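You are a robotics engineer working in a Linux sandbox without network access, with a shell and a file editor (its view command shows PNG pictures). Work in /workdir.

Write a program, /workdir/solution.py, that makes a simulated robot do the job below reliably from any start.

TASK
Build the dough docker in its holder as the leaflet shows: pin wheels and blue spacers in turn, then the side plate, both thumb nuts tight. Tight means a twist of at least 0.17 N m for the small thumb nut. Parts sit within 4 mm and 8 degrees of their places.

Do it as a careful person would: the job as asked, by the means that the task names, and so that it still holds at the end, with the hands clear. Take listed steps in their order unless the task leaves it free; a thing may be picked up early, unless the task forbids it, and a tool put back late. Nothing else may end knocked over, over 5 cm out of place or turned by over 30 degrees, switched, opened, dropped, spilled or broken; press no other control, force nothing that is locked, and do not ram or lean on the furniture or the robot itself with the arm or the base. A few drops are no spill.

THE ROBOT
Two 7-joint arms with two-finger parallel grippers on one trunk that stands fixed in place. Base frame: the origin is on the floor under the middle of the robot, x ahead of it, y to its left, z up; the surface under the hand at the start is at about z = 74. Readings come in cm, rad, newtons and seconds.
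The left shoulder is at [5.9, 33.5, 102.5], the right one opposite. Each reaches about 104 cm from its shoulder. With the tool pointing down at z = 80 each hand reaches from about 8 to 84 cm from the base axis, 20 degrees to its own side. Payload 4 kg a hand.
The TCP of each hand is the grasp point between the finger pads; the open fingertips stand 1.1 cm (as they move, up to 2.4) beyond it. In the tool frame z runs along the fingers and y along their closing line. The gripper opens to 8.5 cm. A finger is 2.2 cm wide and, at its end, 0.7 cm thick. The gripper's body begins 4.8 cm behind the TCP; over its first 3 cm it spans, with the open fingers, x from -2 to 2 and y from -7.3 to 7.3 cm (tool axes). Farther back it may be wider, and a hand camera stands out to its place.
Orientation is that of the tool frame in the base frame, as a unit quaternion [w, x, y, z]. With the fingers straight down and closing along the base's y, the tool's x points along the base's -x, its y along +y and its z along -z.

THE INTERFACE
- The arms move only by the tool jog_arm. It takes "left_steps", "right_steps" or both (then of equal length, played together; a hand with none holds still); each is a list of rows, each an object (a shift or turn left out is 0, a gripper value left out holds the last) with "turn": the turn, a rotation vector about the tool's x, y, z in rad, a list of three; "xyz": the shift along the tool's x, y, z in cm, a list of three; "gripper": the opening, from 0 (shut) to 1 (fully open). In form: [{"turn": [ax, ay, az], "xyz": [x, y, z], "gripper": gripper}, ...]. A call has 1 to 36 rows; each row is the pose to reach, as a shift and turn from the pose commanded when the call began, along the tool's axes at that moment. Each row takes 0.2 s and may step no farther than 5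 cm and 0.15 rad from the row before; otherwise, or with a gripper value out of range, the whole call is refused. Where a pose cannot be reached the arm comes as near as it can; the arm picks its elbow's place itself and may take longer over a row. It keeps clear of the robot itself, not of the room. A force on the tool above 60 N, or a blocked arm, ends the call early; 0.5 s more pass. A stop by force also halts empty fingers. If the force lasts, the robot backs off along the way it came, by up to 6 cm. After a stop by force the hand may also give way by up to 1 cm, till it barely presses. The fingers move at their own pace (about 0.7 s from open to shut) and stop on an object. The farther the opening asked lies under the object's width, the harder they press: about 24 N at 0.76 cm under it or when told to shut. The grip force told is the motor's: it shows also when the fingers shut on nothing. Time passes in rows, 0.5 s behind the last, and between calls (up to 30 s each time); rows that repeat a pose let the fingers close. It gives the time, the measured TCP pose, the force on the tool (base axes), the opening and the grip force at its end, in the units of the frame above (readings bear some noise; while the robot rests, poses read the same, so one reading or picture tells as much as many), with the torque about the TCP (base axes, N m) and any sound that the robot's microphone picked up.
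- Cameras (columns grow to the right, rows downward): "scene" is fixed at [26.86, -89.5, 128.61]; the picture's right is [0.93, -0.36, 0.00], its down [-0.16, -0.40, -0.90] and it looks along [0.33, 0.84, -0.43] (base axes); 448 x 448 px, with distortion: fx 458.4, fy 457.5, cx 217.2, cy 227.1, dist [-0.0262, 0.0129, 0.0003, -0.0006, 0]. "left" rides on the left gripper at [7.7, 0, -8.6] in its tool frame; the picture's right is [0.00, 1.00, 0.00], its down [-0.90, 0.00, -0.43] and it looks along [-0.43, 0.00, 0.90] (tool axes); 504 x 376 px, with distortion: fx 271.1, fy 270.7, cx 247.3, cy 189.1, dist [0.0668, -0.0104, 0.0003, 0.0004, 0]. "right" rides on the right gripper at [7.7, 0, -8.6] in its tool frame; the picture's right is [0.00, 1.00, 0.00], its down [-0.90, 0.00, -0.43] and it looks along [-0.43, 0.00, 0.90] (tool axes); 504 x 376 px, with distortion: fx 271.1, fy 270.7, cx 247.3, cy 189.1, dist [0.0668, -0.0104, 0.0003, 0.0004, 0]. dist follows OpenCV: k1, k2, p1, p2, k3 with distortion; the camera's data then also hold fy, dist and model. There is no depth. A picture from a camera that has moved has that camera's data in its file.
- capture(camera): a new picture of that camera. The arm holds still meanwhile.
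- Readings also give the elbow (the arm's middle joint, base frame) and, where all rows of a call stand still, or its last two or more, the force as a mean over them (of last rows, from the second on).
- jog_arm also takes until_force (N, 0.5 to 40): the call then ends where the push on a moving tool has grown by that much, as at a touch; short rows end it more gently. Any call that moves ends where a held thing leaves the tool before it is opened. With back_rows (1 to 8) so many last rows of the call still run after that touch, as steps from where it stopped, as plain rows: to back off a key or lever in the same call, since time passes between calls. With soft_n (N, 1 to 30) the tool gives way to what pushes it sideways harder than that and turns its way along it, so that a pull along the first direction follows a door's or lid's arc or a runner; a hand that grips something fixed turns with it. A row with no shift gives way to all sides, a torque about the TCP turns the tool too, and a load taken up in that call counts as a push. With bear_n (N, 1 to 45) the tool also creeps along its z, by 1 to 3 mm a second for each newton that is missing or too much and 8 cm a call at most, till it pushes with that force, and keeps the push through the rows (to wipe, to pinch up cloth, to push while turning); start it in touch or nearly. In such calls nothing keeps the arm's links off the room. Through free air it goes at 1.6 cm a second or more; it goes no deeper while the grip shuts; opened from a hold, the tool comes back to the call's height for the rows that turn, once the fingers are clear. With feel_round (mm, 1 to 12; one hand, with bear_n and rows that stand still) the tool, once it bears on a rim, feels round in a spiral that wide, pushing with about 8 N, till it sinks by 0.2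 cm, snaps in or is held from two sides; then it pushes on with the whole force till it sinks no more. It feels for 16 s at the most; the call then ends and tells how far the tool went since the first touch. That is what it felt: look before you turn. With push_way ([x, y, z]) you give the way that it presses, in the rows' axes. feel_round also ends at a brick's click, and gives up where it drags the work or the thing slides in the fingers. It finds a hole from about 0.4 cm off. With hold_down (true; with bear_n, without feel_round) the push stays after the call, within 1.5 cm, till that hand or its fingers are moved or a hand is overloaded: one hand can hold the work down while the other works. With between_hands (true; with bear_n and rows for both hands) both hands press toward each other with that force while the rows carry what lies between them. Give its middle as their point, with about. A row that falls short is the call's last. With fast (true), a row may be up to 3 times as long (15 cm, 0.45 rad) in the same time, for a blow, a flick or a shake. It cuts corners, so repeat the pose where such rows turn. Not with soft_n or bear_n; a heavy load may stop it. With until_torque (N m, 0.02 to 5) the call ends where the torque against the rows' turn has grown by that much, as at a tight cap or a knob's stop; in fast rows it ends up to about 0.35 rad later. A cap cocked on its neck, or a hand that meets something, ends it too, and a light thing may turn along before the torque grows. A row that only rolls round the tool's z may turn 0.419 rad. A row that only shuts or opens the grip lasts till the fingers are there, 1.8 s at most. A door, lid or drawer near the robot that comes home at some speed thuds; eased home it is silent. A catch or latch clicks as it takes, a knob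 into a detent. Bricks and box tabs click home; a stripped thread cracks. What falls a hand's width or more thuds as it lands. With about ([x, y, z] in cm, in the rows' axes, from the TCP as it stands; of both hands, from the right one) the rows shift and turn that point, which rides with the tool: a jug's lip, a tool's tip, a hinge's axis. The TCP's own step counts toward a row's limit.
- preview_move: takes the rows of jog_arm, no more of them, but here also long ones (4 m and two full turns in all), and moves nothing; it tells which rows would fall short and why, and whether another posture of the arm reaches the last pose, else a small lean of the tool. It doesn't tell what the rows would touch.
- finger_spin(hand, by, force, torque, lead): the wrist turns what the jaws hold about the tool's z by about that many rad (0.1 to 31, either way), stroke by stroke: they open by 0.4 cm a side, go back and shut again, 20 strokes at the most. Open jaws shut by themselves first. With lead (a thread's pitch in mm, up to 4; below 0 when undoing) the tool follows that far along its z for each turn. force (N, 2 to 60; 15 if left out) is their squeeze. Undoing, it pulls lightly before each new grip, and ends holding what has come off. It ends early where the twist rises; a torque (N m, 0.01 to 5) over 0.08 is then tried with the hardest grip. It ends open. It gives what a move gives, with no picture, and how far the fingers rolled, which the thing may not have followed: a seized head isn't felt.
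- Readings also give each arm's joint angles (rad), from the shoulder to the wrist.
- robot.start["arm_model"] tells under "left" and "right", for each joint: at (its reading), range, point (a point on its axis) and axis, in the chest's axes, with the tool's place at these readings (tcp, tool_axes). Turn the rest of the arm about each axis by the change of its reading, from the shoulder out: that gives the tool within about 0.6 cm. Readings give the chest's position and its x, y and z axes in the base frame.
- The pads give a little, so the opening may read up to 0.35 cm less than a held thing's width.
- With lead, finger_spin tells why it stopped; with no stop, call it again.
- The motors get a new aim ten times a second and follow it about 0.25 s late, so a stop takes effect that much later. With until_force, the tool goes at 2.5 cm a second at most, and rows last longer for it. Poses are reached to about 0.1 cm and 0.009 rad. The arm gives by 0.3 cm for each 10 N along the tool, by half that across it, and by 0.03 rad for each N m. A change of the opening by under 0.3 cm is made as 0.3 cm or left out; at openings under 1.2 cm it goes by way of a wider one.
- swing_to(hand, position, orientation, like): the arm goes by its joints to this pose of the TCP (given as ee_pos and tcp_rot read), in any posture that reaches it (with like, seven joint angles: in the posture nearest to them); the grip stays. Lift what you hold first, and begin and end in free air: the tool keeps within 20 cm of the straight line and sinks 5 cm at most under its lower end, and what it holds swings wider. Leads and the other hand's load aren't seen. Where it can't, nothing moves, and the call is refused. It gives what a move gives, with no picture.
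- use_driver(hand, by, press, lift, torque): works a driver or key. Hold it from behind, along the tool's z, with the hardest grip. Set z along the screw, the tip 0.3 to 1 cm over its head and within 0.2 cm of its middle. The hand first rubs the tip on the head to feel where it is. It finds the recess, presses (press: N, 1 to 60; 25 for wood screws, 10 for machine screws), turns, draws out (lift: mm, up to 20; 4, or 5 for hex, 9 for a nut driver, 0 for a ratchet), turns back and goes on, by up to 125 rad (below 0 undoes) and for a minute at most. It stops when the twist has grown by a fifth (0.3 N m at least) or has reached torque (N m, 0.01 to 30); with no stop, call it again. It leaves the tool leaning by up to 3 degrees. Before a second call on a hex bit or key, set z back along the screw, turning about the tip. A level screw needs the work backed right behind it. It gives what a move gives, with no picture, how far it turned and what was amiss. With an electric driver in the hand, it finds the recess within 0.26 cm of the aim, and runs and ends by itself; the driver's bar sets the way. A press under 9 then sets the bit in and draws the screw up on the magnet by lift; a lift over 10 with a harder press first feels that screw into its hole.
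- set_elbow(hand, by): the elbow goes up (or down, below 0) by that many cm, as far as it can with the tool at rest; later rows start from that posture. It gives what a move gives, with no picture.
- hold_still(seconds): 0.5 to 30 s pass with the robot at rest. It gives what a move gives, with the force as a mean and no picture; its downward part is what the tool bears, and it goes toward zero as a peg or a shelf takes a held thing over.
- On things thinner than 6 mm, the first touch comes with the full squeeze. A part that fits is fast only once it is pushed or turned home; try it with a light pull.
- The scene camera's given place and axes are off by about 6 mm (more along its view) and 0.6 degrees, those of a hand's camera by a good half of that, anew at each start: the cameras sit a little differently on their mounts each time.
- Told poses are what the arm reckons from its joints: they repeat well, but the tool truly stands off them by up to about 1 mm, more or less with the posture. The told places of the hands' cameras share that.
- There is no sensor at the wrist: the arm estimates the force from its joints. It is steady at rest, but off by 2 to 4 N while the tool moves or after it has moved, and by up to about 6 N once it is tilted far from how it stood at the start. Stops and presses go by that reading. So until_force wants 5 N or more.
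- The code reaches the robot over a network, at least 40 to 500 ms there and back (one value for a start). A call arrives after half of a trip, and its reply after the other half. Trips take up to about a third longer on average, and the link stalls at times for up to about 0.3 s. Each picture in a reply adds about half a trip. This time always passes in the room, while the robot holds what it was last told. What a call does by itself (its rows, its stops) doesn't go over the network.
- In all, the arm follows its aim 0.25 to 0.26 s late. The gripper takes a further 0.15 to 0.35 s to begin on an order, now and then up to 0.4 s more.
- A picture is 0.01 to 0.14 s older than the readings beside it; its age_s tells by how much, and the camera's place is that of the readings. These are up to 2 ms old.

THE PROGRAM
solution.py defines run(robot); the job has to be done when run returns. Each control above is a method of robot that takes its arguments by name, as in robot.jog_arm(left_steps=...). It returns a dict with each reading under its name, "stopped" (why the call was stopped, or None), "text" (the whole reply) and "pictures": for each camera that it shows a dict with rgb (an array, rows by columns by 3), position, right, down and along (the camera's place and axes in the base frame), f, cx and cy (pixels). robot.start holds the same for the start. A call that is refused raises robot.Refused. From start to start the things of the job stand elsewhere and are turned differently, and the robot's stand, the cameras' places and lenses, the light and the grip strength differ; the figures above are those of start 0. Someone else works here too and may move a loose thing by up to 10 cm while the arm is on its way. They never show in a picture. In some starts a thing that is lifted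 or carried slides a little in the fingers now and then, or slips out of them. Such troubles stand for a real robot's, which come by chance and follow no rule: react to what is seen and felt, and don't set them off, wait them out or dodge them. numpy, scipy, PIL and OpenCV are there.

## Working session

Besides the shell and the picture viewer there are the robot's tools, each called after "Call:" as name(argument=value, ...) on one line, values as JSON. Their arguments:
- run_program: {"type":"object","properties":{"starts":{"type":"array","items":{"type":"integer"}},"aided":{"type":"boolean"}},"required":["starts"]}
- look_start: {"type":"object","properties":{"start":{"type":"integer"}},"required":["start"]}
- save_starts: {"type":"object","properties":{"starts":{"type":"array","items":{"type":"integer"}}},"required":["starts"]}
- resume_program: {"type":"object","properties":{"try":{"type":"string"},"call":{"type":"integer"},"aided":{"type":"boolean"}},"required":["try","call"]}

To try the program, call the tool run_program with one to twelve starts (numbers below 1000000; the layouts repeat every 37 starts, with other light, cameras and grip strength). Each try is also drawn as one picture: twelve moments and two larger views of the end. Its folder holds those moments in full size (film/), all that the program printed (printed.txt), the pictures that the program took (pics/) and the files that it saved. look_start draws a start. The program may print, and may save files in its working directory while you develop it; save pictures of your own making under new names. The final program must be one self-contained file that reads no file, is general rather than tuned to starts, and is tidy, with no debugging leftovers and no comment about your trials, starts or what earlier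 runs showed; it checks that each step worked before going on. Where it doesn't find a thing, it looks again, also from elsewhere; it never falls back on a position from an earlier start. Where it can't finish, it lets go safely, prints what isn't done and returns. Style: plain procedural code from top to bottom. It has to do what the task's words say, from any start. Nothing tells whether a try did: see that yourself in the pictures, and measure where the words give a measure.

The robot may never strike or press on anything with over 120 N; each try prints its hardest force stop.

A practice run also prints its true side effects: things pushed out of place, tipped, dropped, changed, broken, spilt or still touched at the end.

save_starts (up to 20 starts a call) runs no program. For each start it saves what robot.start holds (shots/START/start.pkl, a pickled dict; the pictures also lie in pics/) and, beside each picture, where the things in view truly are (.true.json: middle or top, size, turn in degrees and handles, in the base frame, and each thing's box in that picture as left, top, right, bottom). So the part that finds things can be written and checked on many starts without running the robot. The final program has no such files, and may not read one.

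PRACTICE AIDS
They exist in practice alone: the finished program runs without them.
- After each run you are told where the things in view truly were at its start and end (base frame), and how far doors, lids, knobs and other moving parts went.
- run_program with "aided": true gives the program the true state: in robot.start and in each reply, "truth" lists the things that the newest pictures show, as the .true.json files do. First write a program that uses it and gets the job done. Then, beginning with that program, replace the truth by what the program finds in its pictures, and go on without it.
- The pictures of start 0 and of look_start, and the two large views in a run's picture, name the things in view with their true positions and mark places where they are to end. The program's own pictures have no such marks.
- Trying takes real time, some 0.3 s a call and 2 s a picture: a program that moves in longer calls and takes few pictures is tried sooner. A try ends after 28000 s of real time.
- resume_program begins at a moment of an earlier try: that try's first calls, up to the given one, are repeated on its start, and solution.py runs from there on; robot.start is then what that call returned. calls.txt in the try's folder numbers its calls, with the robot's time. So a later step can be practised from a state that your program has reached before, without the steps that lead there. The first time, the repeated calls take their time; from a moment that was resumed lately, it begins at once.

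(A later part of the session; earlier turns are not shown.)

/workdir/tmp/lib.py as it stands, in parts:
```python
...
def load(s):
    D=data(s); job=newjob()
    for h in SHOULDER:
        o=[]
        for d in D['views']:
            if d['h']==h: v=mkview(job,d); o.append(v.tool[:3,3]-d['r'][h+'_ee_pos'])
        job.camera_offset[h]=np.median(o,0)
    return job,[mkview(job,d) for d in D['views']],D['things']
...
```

View /workdir/runs/019_start1004/film.png

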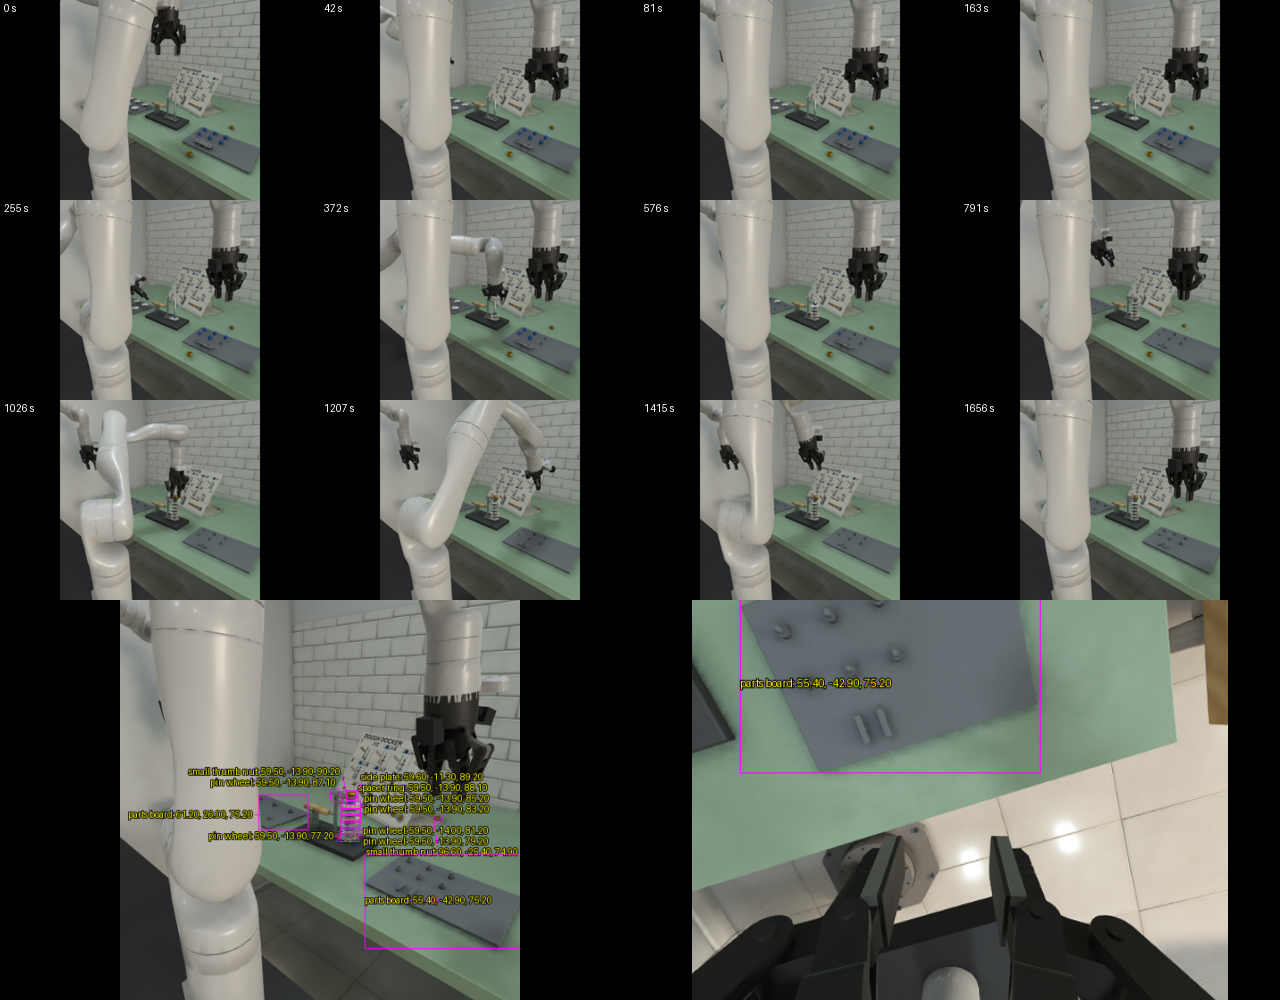

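```bash
cd /workdir; awk '$2>1020 && $2<1330' runs/019_start1004/calls.txt | awk '{printf "%s:%s:%s ", $1,$2,substr($4,1,3)} END{print ""}'; ls runs/019_start1004/pics | grep png | sed -n '95,175p' | tr '\n' ' '; cat runs/019_start1004/pics/$(ls runs/019_start1004/pics | grep json | sed -n 100p)
```

```text
492:1022.5:jog 493:1024.8:jog 494:1026.0:jog 495:1028.9:jog 496:1031.3:jog 497:1032.6:jog 498:1035.6:jog 499:1037.9:jog 500:1039.2:jog 501:1042.1:jog 502:1044.4:jog 503:1045.7:jog 504:1048.5:jog 505:1049.7:jog 506:1051.1:jog 507:1052.4:jog 508:1053.5:jog 509:1054.8:jog 510:1056.0:jog 511:1057.2:jog 512:1058.5:jog 513:1059.7:jog 514:1060.9:jog 515:1062.2:jog 516:1065.0:jog 517:1067.3:jog 518:1068.5:jog 519:1069.7:jog 520:1071.0:jog 521:1072.3:jog 522:1074.5:jog 523:1075.6:jog 524:1078.6:jog 525:1081.4:swi 526:1084.6:jog 527:1084.8:cap 528:1087.5:jog 529:1087.6:cap 530:1090.4:jog 531:1090.5:cap 532:1097.1:jog 533:1098.6:swi 534:1100.3:jog 535:1100.4:cap 536:1102.4:jog 537:1102.5:cap 538:1105.2:jog 539:1105.4:cap 540:1107.3:jog 541:1107.4:cap 542:1109.6:jog 543:1109.9:cap 544:1113.1:jog 545:1116.5:swi 546:1118.2:jog 547:1118.3:cap 548:1120.2:jog 549:1120.3:cap 550:1122.7:jog 551:1122.8:cap 552:1124.7:jog 553:1124.9:cap 554:1128.0:jog 555:1131.6:swi 556:1144.5:jog 557:1144.7:cap 558:1147.4:jog 559:1147.6:cap 560:1150.3:jog 561:1150.5:cap 562:1156.3:jog 563:1158.2:swi 564:1159.9:jog 565:1160.1:cap 566:1162.0:jog 567:1162.1:cap 568:1165.0:jog 569:1165.2:cap 570:1167.1:jog 571:1167.2:cap 572:1169.7:jog 573:1169.8:cap 574:1173.4:jog 575:1177.0:swi 576:1178.7:jog 577:1178.8:cap 578:1180.6:jog 579:1180.7:cap 580:1183.2:jog 581:1183.3:cap 582:1185.3:jog 583:1185.4:cap 584:1188.8:jog 585:1192.2:swi 586:1207.1:jog 587:1207.2:cap 588:1210.0:jog 589:1210.1:cap 590:1212.9:jog 591:1213.0:cap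 592:1220.1:jog 593:1222.6:swi 594:1224.3:jog 595:1224.4:cap 596:1226.5:jog 597:1226.6:cap 598:1229.3:jog 599:1229.5:cap 600:1231.4:jog 601:1231.5:cap 602:1233.6:jog 603:1233.8:cap 604:1237.0:jog 605:1240.4:swi 606:1242.1:jog 607:1242.2:cap 608:1243.9:jog 609:1244.1:cap 610:1246.6:jog 611:1246.7:cap 612:1248.8:jog 613:1249.0:cap 614:1252.3:jog 615:1256.2:swi 616:1269.2:jog 617:1269.4:cap 618:1272.1:jog 619:1272.3:cap 620:1275.0:jog 621:1275.2:cap 622:1282.2:jog 623:1283.1:swi 624:1284.9:jog 625:1285.1:cap 626:1287.2:jog 627:1287.4:cap 628:1290.1:jog 629:1290.3:cap 630:1292.2:jog 631:1292.3:cap 632:1294.7:jog 633:1294.9:cap 634:1298.2:jog 635:1301.9:swi 636:1303.5:jog 637:1303.7:cap 638:1305.4:jog 639:1305.5:cap 640:1308.0:jog 641:1308.2:cap 642:1310.1:jog 643:1310.2:cap 644:1313.5:jog 645:1317.2:swi 
376_right.png 381_right.png 383_right.png 389_right.png 393_right.png 395_right.png 397_right.png 399_right.png 404_right.png 411_right.png 413_right.png 415_right.png 417_right.png 419_right.png 423_left.png 425_left.png 428_left.png 430_left.png 434_right.png 436_right.png 438_right.png 440_right.png 445_right.png 452_right.png 454_right.png 456_right.png 458_right.png 460_right.png 464_left.png 466_left.png 468_left.png 470_left.png 475_right.png 477_right.png 479_right.png 483_right.png 487_right.png 489_right.png 496_right.png 577_right.png 579_right.png 581_right.png 585_right.png 587_right.png 589_right.png 591_right.png 593_right.png 597_left.png 599_left.png 601_left.png 603_left.png 608_right.png 610_right.png 612_right.png 616_right.png 618_right.png 620_right.png 622_right.png 624_right.png 628_left.png 630_left.png 632_left.png 634_left.png 639_right.png 641_right.png 643_right.png 647_right.png 649_right.png 651_right.png 653_right.png 655_right.png 659_left.png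 661_left.png 663_left.png 665_left.png 669_right.png 672_right.png 674_right.png 678_right.png 680_right.png 682_right.png {"position": [73.1, -41.03, 91.64], "right": [-0.1184, -0.993, -0.0005], "down": [-0.9919, 0.1182, 0.0455], "along": [-0.0452, 0.0059, -0.999], "f": 271.1, "cx": 247.3, "cy": 189.1, "fy": 270.7, "dist": [0.0668, -0.0104, 0.0003, 0.0004, 0], "model": "radial", "age_s": 0.042}
```

```bash
cd /workdir; awk '$2>560 && $2<1100' runs/019_start1004/calls.txt | awk '{printf "%s:%s:%s ", $1,$2,substr($4,1,1)} END{print ""}' | fold -w 4000 | head -3; ls runs/019_start1004/pics | grep png | sed -n '60,135p' | tr '\n' ' '
```

```text
249:563.6:j 250:565.1:j 251:566.4:j 252:567.8:j 253:569.0:j 254:569.2:c 255:573.5:j 256:575.5:s 257:579.2:j 258:579.4:c 259:580.5:j 260:582.6:j 261:583.8:j 262:584.0:c 263:585.7:j 264:586.9:j 265:592.2:j 266:592.4:c 267:593.9:j 268:594.1:c 269:595.3:j 270:599.2:j 271:600.4:j 272:601.7:j 273:602.9:j 274:603.1:c 275:607.0:j 276:607.8:s 277:611.5:j 278:611.6:c 279:612.7:j 280:614.7:j 281:616.0:j 282:616.1:c 283:617.9:j 284:619.1:j 285:621.8:j 286:621.9:c 287:623.4:j 288:623.6:c 289:624.8:j 290:628.7:j 291:629.9:j 292:631.2:j 293:632.4:j 294:632.6:c 295:635.3:j 296:638.8:s 297:641.0:j 298:641.2:c 299:642.3:j 300:644.4:j 301:645.6:j 302:645.8:c 303:647.5:j 304:648.7:j 305:649.4:j 306:651.6:j 307:652.5:s 308:654.2:j 309:654.4:c 310:656.4:j 311:656.6:c 312:659.3:j 313:659.7:c 314:661.6:j 315:661.7:c 316:663.8:j 317:663.9:c 318:667.1:j 319:670.4:s 320:672.0:j 321:672.2:c 322:673.9:j 323:674.0:c 324:676.4:j 325:676.5:c 326:678.5:j 327:678.6:c 328:681.8:j 329:685.6:s 330:704.4:j 331:704.5:c 332:705.7:j 333:707.7:j 334:709.0:j 335:709.1:c 336:710.8:j 337:712.1:j 338:715.4:j 339:715.5:c 340:717.0:j 341:717.2:c 342:718.4:j 343:721.6:j 344:722.9:j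 345:724.1:j 346:725.4:j 347:725.5:c 348:728.5:j 349:732.3:s 350:736.8:j 351:736.9:c 352:739.9:j 353:740.0:c 354:743.0:j 355:743.1:c 356:748.7:j 357:748.8:c 358:750.0:j 359:752.0:j 360:753.3:j 361:753.6:c 362:755.4:j 363:756.6:j 364:761.4:j 365:764.0:j 366:765.8:s 367:767.7:j 368:767.9:c 369:769.9:j 370:770.1:c 371:772.8:j 372:773.0:c 373:774.9:j 374:775.0:c 375:777.5:j 376:777.7:c 377:781.2:j 378:785.0:s 379:786.6:j 380:786.8:c 381:788.5:j 382:788.7:c 383:791.1:j 384:791.3:c 385:793.2:j 386:793.3:c 387:796.5:j 388:800.4:s 389:816.9:j 390:817.1:c 391:820.0:j 392:820.1:c 393:823.1:j 394:823.2:c 395:828.9:j 396:829.0:c 397:830.1:j 398:832.2:j 399:833.6:j 400:833.8:c 401:835.5:j 402:836.8:j 403:840.4:j 404:842.8:j 405:843.8:s 406:845.4:j 407:845.6:c 408:847.7:j 409:847.8:c 410:850.7:j 411:850.9:c 412:852.8:j 413:852.9:c 414:855.0:j 415:855.2:c 416:858.5:j 417:861.9:s 418:863.5:j 419:863.7:c 420:865.4:j 421:865.6:c 422:868.0:j 423:868.2:c 424:870.4:j 425:870.5:c 426:873.8:j 427:877.8:s 428:893.0:j 429:893.1:c 430:897.7:j 431:898.0:c 432:905.4:j 433:905.5:c 434:906.6:j 435:908.8:j 436:910.2:j 437:910.4:c 438:912.1:j 439:913.3:j 440:917.2:j 441:917.4:c 442:918.9:j 443:919.1:c 444:920.3:j 445:922.5:j 446:923.8:j 447:925.1:j 448:926.3:j 449:926.5:c 450:929.9:j 451:932.0:s 452:935.1:j 453:937.6:j 454:940.5:j 455:941.9:j 456:944.6:j 457:947.1:j 458:948.4:j 459:951.2:j 460:953.5:j 461:954.8:j 462:957.7:j 463:960.0:j 464:961.3:j 465:964.1:j 466:966.7:j 467:968.1:j 468:970.9:j 469:973.2:j 470:974.5:j 471:977.3:j 472:979.9:j 473:981.1:j 474:983.9:j 475:986.2:j 476:987.5:j 477:990.2:j 478:992.6:j 479:993.9:j 480:996.7:j 481:999.0:j 482:1000.2:j 483:1003.2:j 484:1005.5:j 485:1006.8:j 486:1009.5:j 487:1011.9:j 488:1013.1:j 489:1015.9:j 490:1018.3:j 491:1019.5:j 492:1022.5:j 493:1024.8:j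 494:1026.0:j 495:1028.9:j 496:1031.3:j 497:1032.6:j 498:1035.6:j 499:1037.9:j 500:1039.2:j 501:1042.1:j 502:1044.4:j 503:1045.7:j 504:1048.5:j 505:1049.7:j 506:1051.1:j 507:1052.4:j 508:1053.5:j 509:1054.8:j 510:1056.0:j 511:1057.2:j 512:1058.5:j 513:1059.7:j 514:1060.9:j 515:1062.2:j 516:1065.0:j 517:1067.3:j 518:1068.5:j 519:1069.7:j 520:1071.0:j 521:1072.3:j 522:1074.5:j 523:1075.6:j 524:1078.6:j 525:1081.4:s 526:1084.6:j 527:1084.8:c 528:1087.5:j 529:1087.6:c 530:1090.4:j 531:1090.5:c 532:1097.1:j 533:1098.6:s 
238_right.png 240_right.png 248_right.png 252_left.png 256_left.png 261_left.png 263_left.png 269_left.png 274_right.png 278_right.png 282_right.png 284_right.png 291_right.png 296_left.png 300_left.png 304_left.png 306_left.png 312_left.png 317_right.png 321_right.png 325_right.png 327_right.png 333_right.png 338_right.png 342_right.png 349_right.png 351_right.png 353_right.png 355_right.png 357_right.png 361_left.png 363_left.png 366_left.png 368_left.png 372_right.png 376_right.png 381_right.png 383_right.png 389_right.png 393_right.png 395_right.png 397_right.png 399_right.png 404_right.png 411_right.png 413_right.png 415_right.png 417_right.png 419_right.png 423_left.png 425_left.png 428_left.png 430_left.png 434_right.png 436_right.png 438_right.png 440_right.png 445_right.png 452_right.png 454_right.png 456_right.png 458_right.png 460_right.png 464_left.png 466_left.png 468_left.png 470_left.png 475_right.png 477_right.png 479_right.png 483_right.png 487_right.png 489_right.png 496_right.png 577_right.png 579_right.png 
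```

```bash
cd /workdir; cat > tmp/sheet.py <<'E'
import sys
from PIL import Image, ImageDraw
d, out, cols = sys.argv[1], sys.argv[2], int(sys.argv[3])
import glob
names = sys.argv[4:]
ims = []
for n in names:
    f = glob.glob(f'{d}/pics/{int(n):03d}_*.png')[0]
    im = Image.open(f).convert('RGB'); ImageDraw.Draw(im).text((4, 4), f.split('/')[-1], fill=(255, 0, 0)); ims.append(im)
w, h = ims[0].size
rows = (len(ims) + cols - 1) // cols
S = Image.new('RGB', (w * cols, h * rows))
for k, im in enumerate(ims): S.paste(im, (w * (k % cols), h * (k // cols)))
S.save(out)
E
python3 tmp/sheet.py runs/019_start1004 tmp/s1.png 3 399 404 413 438 440 445 454 475 477; python3 tmp/sheet.py runs/019_start1004 tmp/s2.png 3 338 342 353 372 376 393 577 579 581
```

```text
(no output)
```

View /workdir/tmp/s1.png

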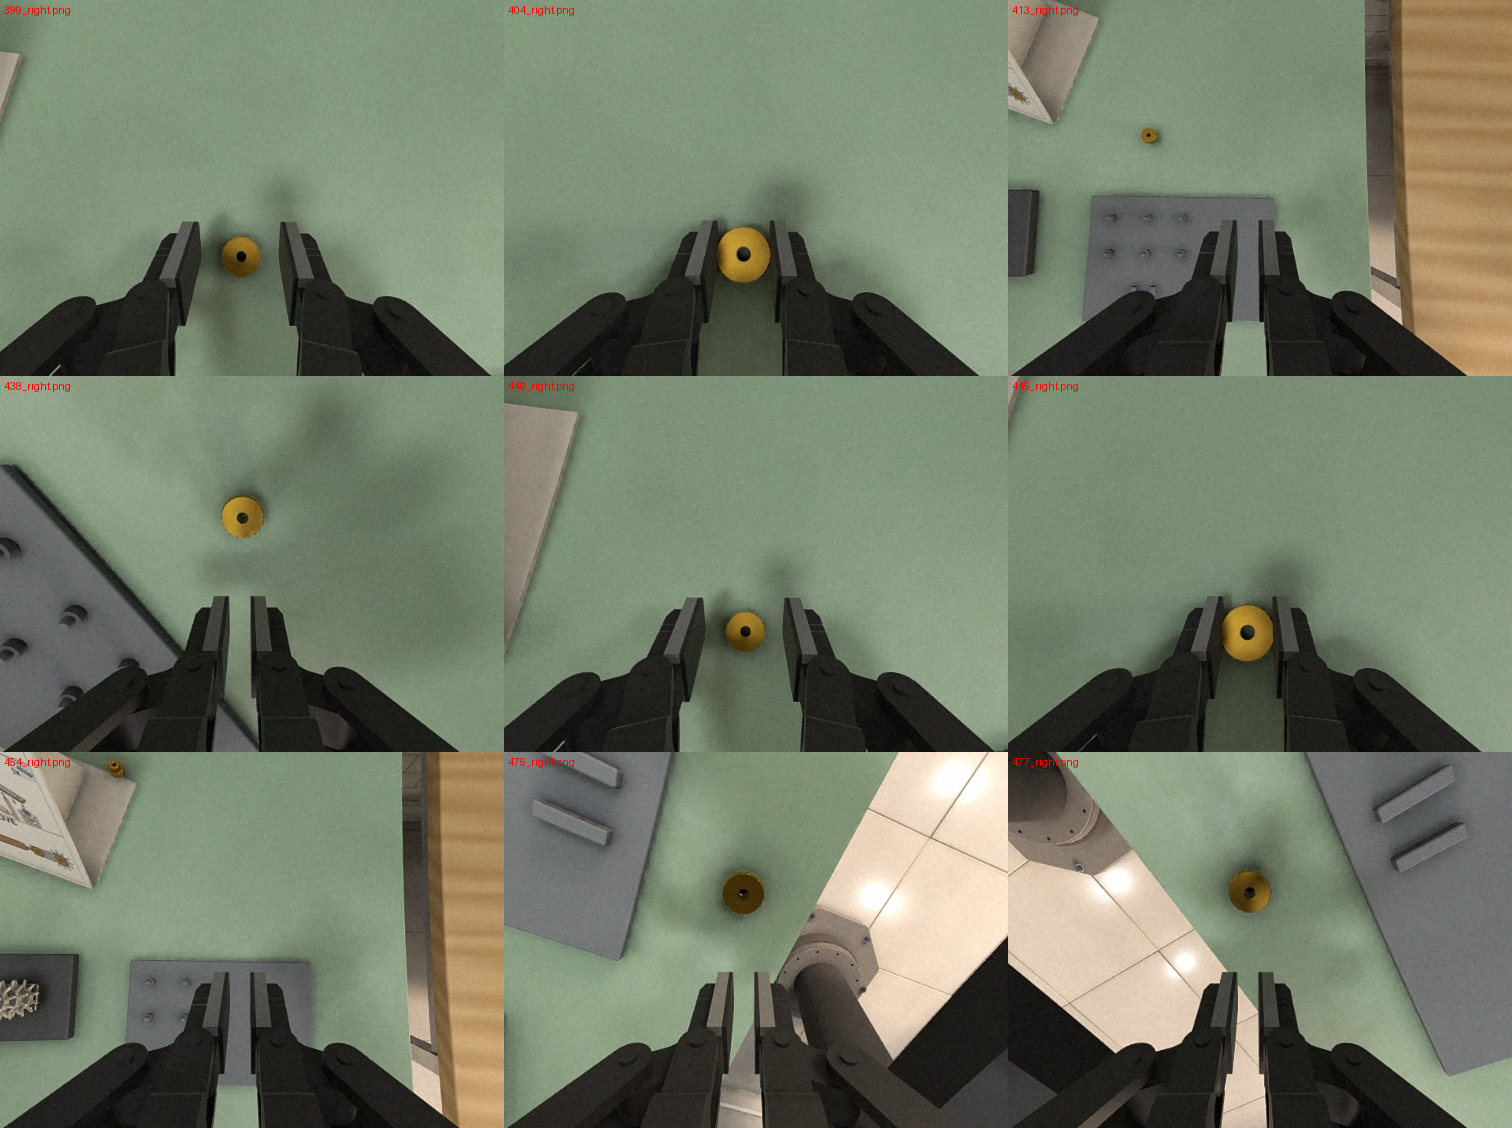

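View /workdir/tmp/s2.png

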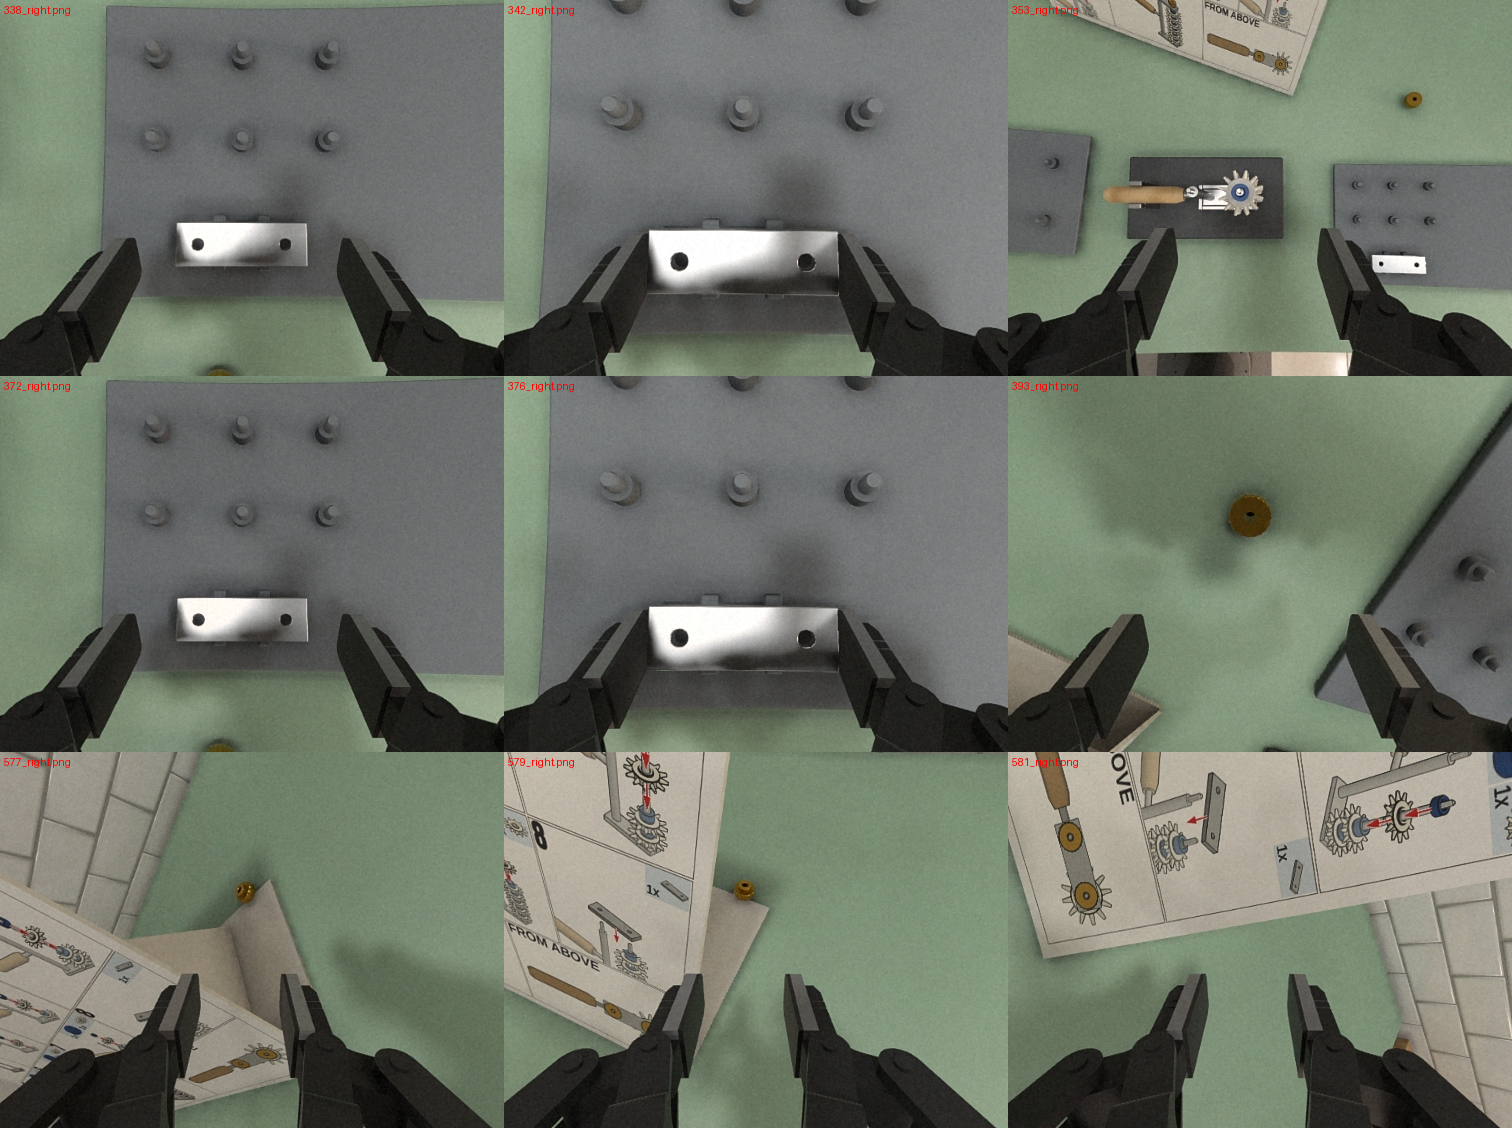

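```bash
cd /workdir; cat > tmp/surveys.py <<'E'
import sys, json, glob, re
import numpy as np
for d in sys.argv[1:]:
    fs = sorted(glob.glob(d + '/pics/*.json'), key=lambda f: int(f.split('/')[-1].split('_')[0]))
    fs = [f for f in fs if 'true' not in f]
    s = ''
    for f in fs:
        j = json.load(open(f)); h = f.split('_')[-1][0]
        s += (h.upper() if j['position'][2] > 108 else h)
    print(d.split('/')[-1], len(fs), 'surveys', len(re.findall('R{3,}r?L{2,}', s)), s[3:])
E
python3 tmp/surveys.py runs/019_*; cat tmp/t17.py | head -60
```

```text
019_start1001 103 surveys 1 RRRRRLLLLrrllllllllllrrrrrrrrlllllrrrrrlllllrrrrrlllllrrrrrlllllrrrrrlllllrrrrrrrrrrrrrrrrrrrrrrrrrr
019_start1002 103 surveys 1 RRRRRLLLLrrllllllllllrrrrrrrrlllllrrrrrlllllrrrrrlllllrrrrrlllllrrrrrlllllrrrrrrrrrrrrrrrrrrrrrrrrrr
019_start1003 118 surveys 2 RRRRRLLLLrrllrrrrrrrrrrrrrrrrrrrrrrrllllllllrrrrrlllllrrrrrlllllrrrrrlllllrrrrrrrrrrrrrrrrrrrrrrrrRRRRRLLLLrrrrrrrr
019_start1004 244 surveys 13 RRRRRLLLLrrllllllllllrrrrrrrrlllllrrrrrlllllrrrrrlllllrrrrrlllllrrrrrlllllrrrrrrrRRRRRLLLLrrrrrrrrrrRRRRRLLLLrrrrrRRRRRLLLLrrrrrrrrrrRRRRRLLLLrrrRRRRRLLLLrrrRRRRRLLLLrrrRRRRRLLLLrrrRRRRRLLLLrrrRRRRRLLLLrrrRRRRRLLLLrrrRRRRRLLLLrrrRRRRRLLLLrrr
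019_start1005 103 surveys 1 RRRRRLLLLrrllllllllllrrrrrrrrlllllrrrrrlllllrrrrrlllllrrrrrlllllrrrrrlllllrrrrrrrrrrrrrrrrrrrrrrrrrr
019_start1006 103 surveys 1 RRRRRLLLLrrllrrrrrrrrrrrrrrrrrrrrrrrllllllllrrrrrlllllrrrrrlllllrrrrrlllllrrrrrrrrrrrrrrrrrrrrrrrrrr
019_start1007 103 surveys 1 RRRRRLLLLrrllrrrrrrrrrrrrrrrrrrrrrrrllllllllrrrrrlllllrrrrrlllllrrrrrlllllrrrrrrrrrrrrrrrrrrrrrrrrrr
019_start1008 103 surveys 1 RRRRRLLLLrrllrrrrrrrrrrrrrllllllllrrrrrlllllrrrrrlllllrrrrrlllllrrrrrlllllrrrrrrrrrrrrrrrrrrrrrrrrrr
019_start1009 106 surveys 1 RRRRRLLLLrrllrrrrrrrrrrrrrrrrrrrrrrrrrrrrrrrrrrrrrrrrrrrrrrrrrrrrrrrrrrrrrrrrrrrrrrrrrrrrrrrrrrrrrrrrrr
019_start1010 122 surveys 2 RRRRRLLLLrrllllllllllrrrrrrrrlllllrrrrrlllllrrrrrlllllrrrrrlllllrrrrrlllllrrrrrrrrrrrrrrrrrrrrrrrrrrrrRRRRRLLLLrrrrrrrr
019_start1011 103 surveys 1 RRRRRLLLLrrllllllllllrrrrrrrrlllllrrrrrlllllrrrrrlllllrrrrrlllllrrrrrlllllrrrrrrrrrrrrrrrrrrrrrrrrrr
019_start1012 105 surveys 1 RRRRRLLLLrrllrrrrrrrrrrrrrrrrrrrrrrrllllllllrrrrrlllllrrrrrlllllrrrrrlllllrrrrrrrrrrrrrrrrrrrrrrrrrrrr
from lib import *
np.set_printoptions(precision=2,suppress=True,linewidth=220)
for s in [int(a) for a in sys.argv[1:]]:
    job=pickle.load(open(f'job{s}.pkl','rb')); t0=time.time(); out=[]; job.failed=[]
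    job.pegs=np.vstack([balls(apply(p.pose,KINDS[p.kind].peg),.45) for p in job.loose if at_peg_height(p)])
    print('==',s,'axle',job.frame[:2,3],sum(on_its_peg(job,p) for p in job.loose))
    for kind,y,z in ORDER:
        tg=target_of(kind,y,z)
        for again in range(3):
            c,part=min([(choose(job,tg,p),p) for p in job.loose if p.kind==kind and (not again or p is part)],key=lambda c:c[0][0] if c[0] else 99)
            job.loose=[o for o in job.loose if o is not part]
            if c is None: out.append(kind+' NONE'); break
            cost,hand,tool=c; load=load_of(part,tool)
            w=mounting(job,hand,tg,load,-.15)
            def d(t): 
                yaw,lean=yaw_and_lean(hand,t); return 't%.1f/%.1f'%(np.arcsin(t[2,0]),yaw-bearing(hand,wrist(t)))
            if w is None:
                t=laying_pose(job,hand,part,load); part.pose=t@load; out.append(f'{kind[0]}{hand[0]} c{cost:.1f} {d(tool)} LAY {np.degrees(np.arccos(part.pose[2,2])):.0f}'); job.loose.append(part)
            else: out.append(f'{kind[0]}{hand[0]} c{cost:.1f} {d(tool)}>{d(mounting_pose(job,hand,tg,w[1],load))} r{w[2]:.1f} x{load[0,3]:.1f}'); break
        part.pose=job.frame@pose(tg.place); job.built.append(part)
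        if kind=='nut':
            part.pose[2,3]=90.25; r=stroke_range(job,part); out.append('stroke '+(str(r) if r is None else f'{r[0]} {r[1]} {r[2]-r[3]:.1f}'))
    print(' | '.join(out[k] for k in (0,1,2,10,11))); print('   ',' | '.join(out[12:]),round(time.time()-t0))
```

```bash
cd /workdir; for s in 1003 1010 1009 1012; do echo $s; ls runs/019_start$s/pics | grep png | sort -n | tail -36 | sed 's/_right.png//; s/_left.png/L/' | tr '\n' ' '; echo; done
```

```text
1003
336 340 344 346 352 357 359 361 365 367 369 372 376 380 382 388 507 509 511 515 517 519 521 523 527L 529L 531L 534L 538 540 542 544 548 552 554 561 
1010
354 359 361 363 367 369 371 373 378 382 384 386 388 393 395 402 478 480 482 486 488 491 493 495 499L 501L 503L 505L 509 511 513 516 520 524 526 532 
1009
296 300 302 309 314 318 322 324 330 335 339 343 345 350 352 357 359 365 367 373 377 379 381 384 388 392 394 400 495 497 499 501 505 510 512 518 
1012
281 283 290 295L 299L 303L 305L 312L 316 320 324 326 333 337 341 345 347 353 355 361 365 367 369 372 376 380 382 388 495 497 499 501 506 510 512 518 
```

```bash
cd /workdir; python3 tmp/sheet.py runs/019_start1003 tmp/s1.png 3 507 509 511 538 544 548; python3 tmp/sheet.py runs/019_start1010 tmp/s2.png 3 378 382 384 386 478 480 482 516 520
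```

```text
(no output)
```

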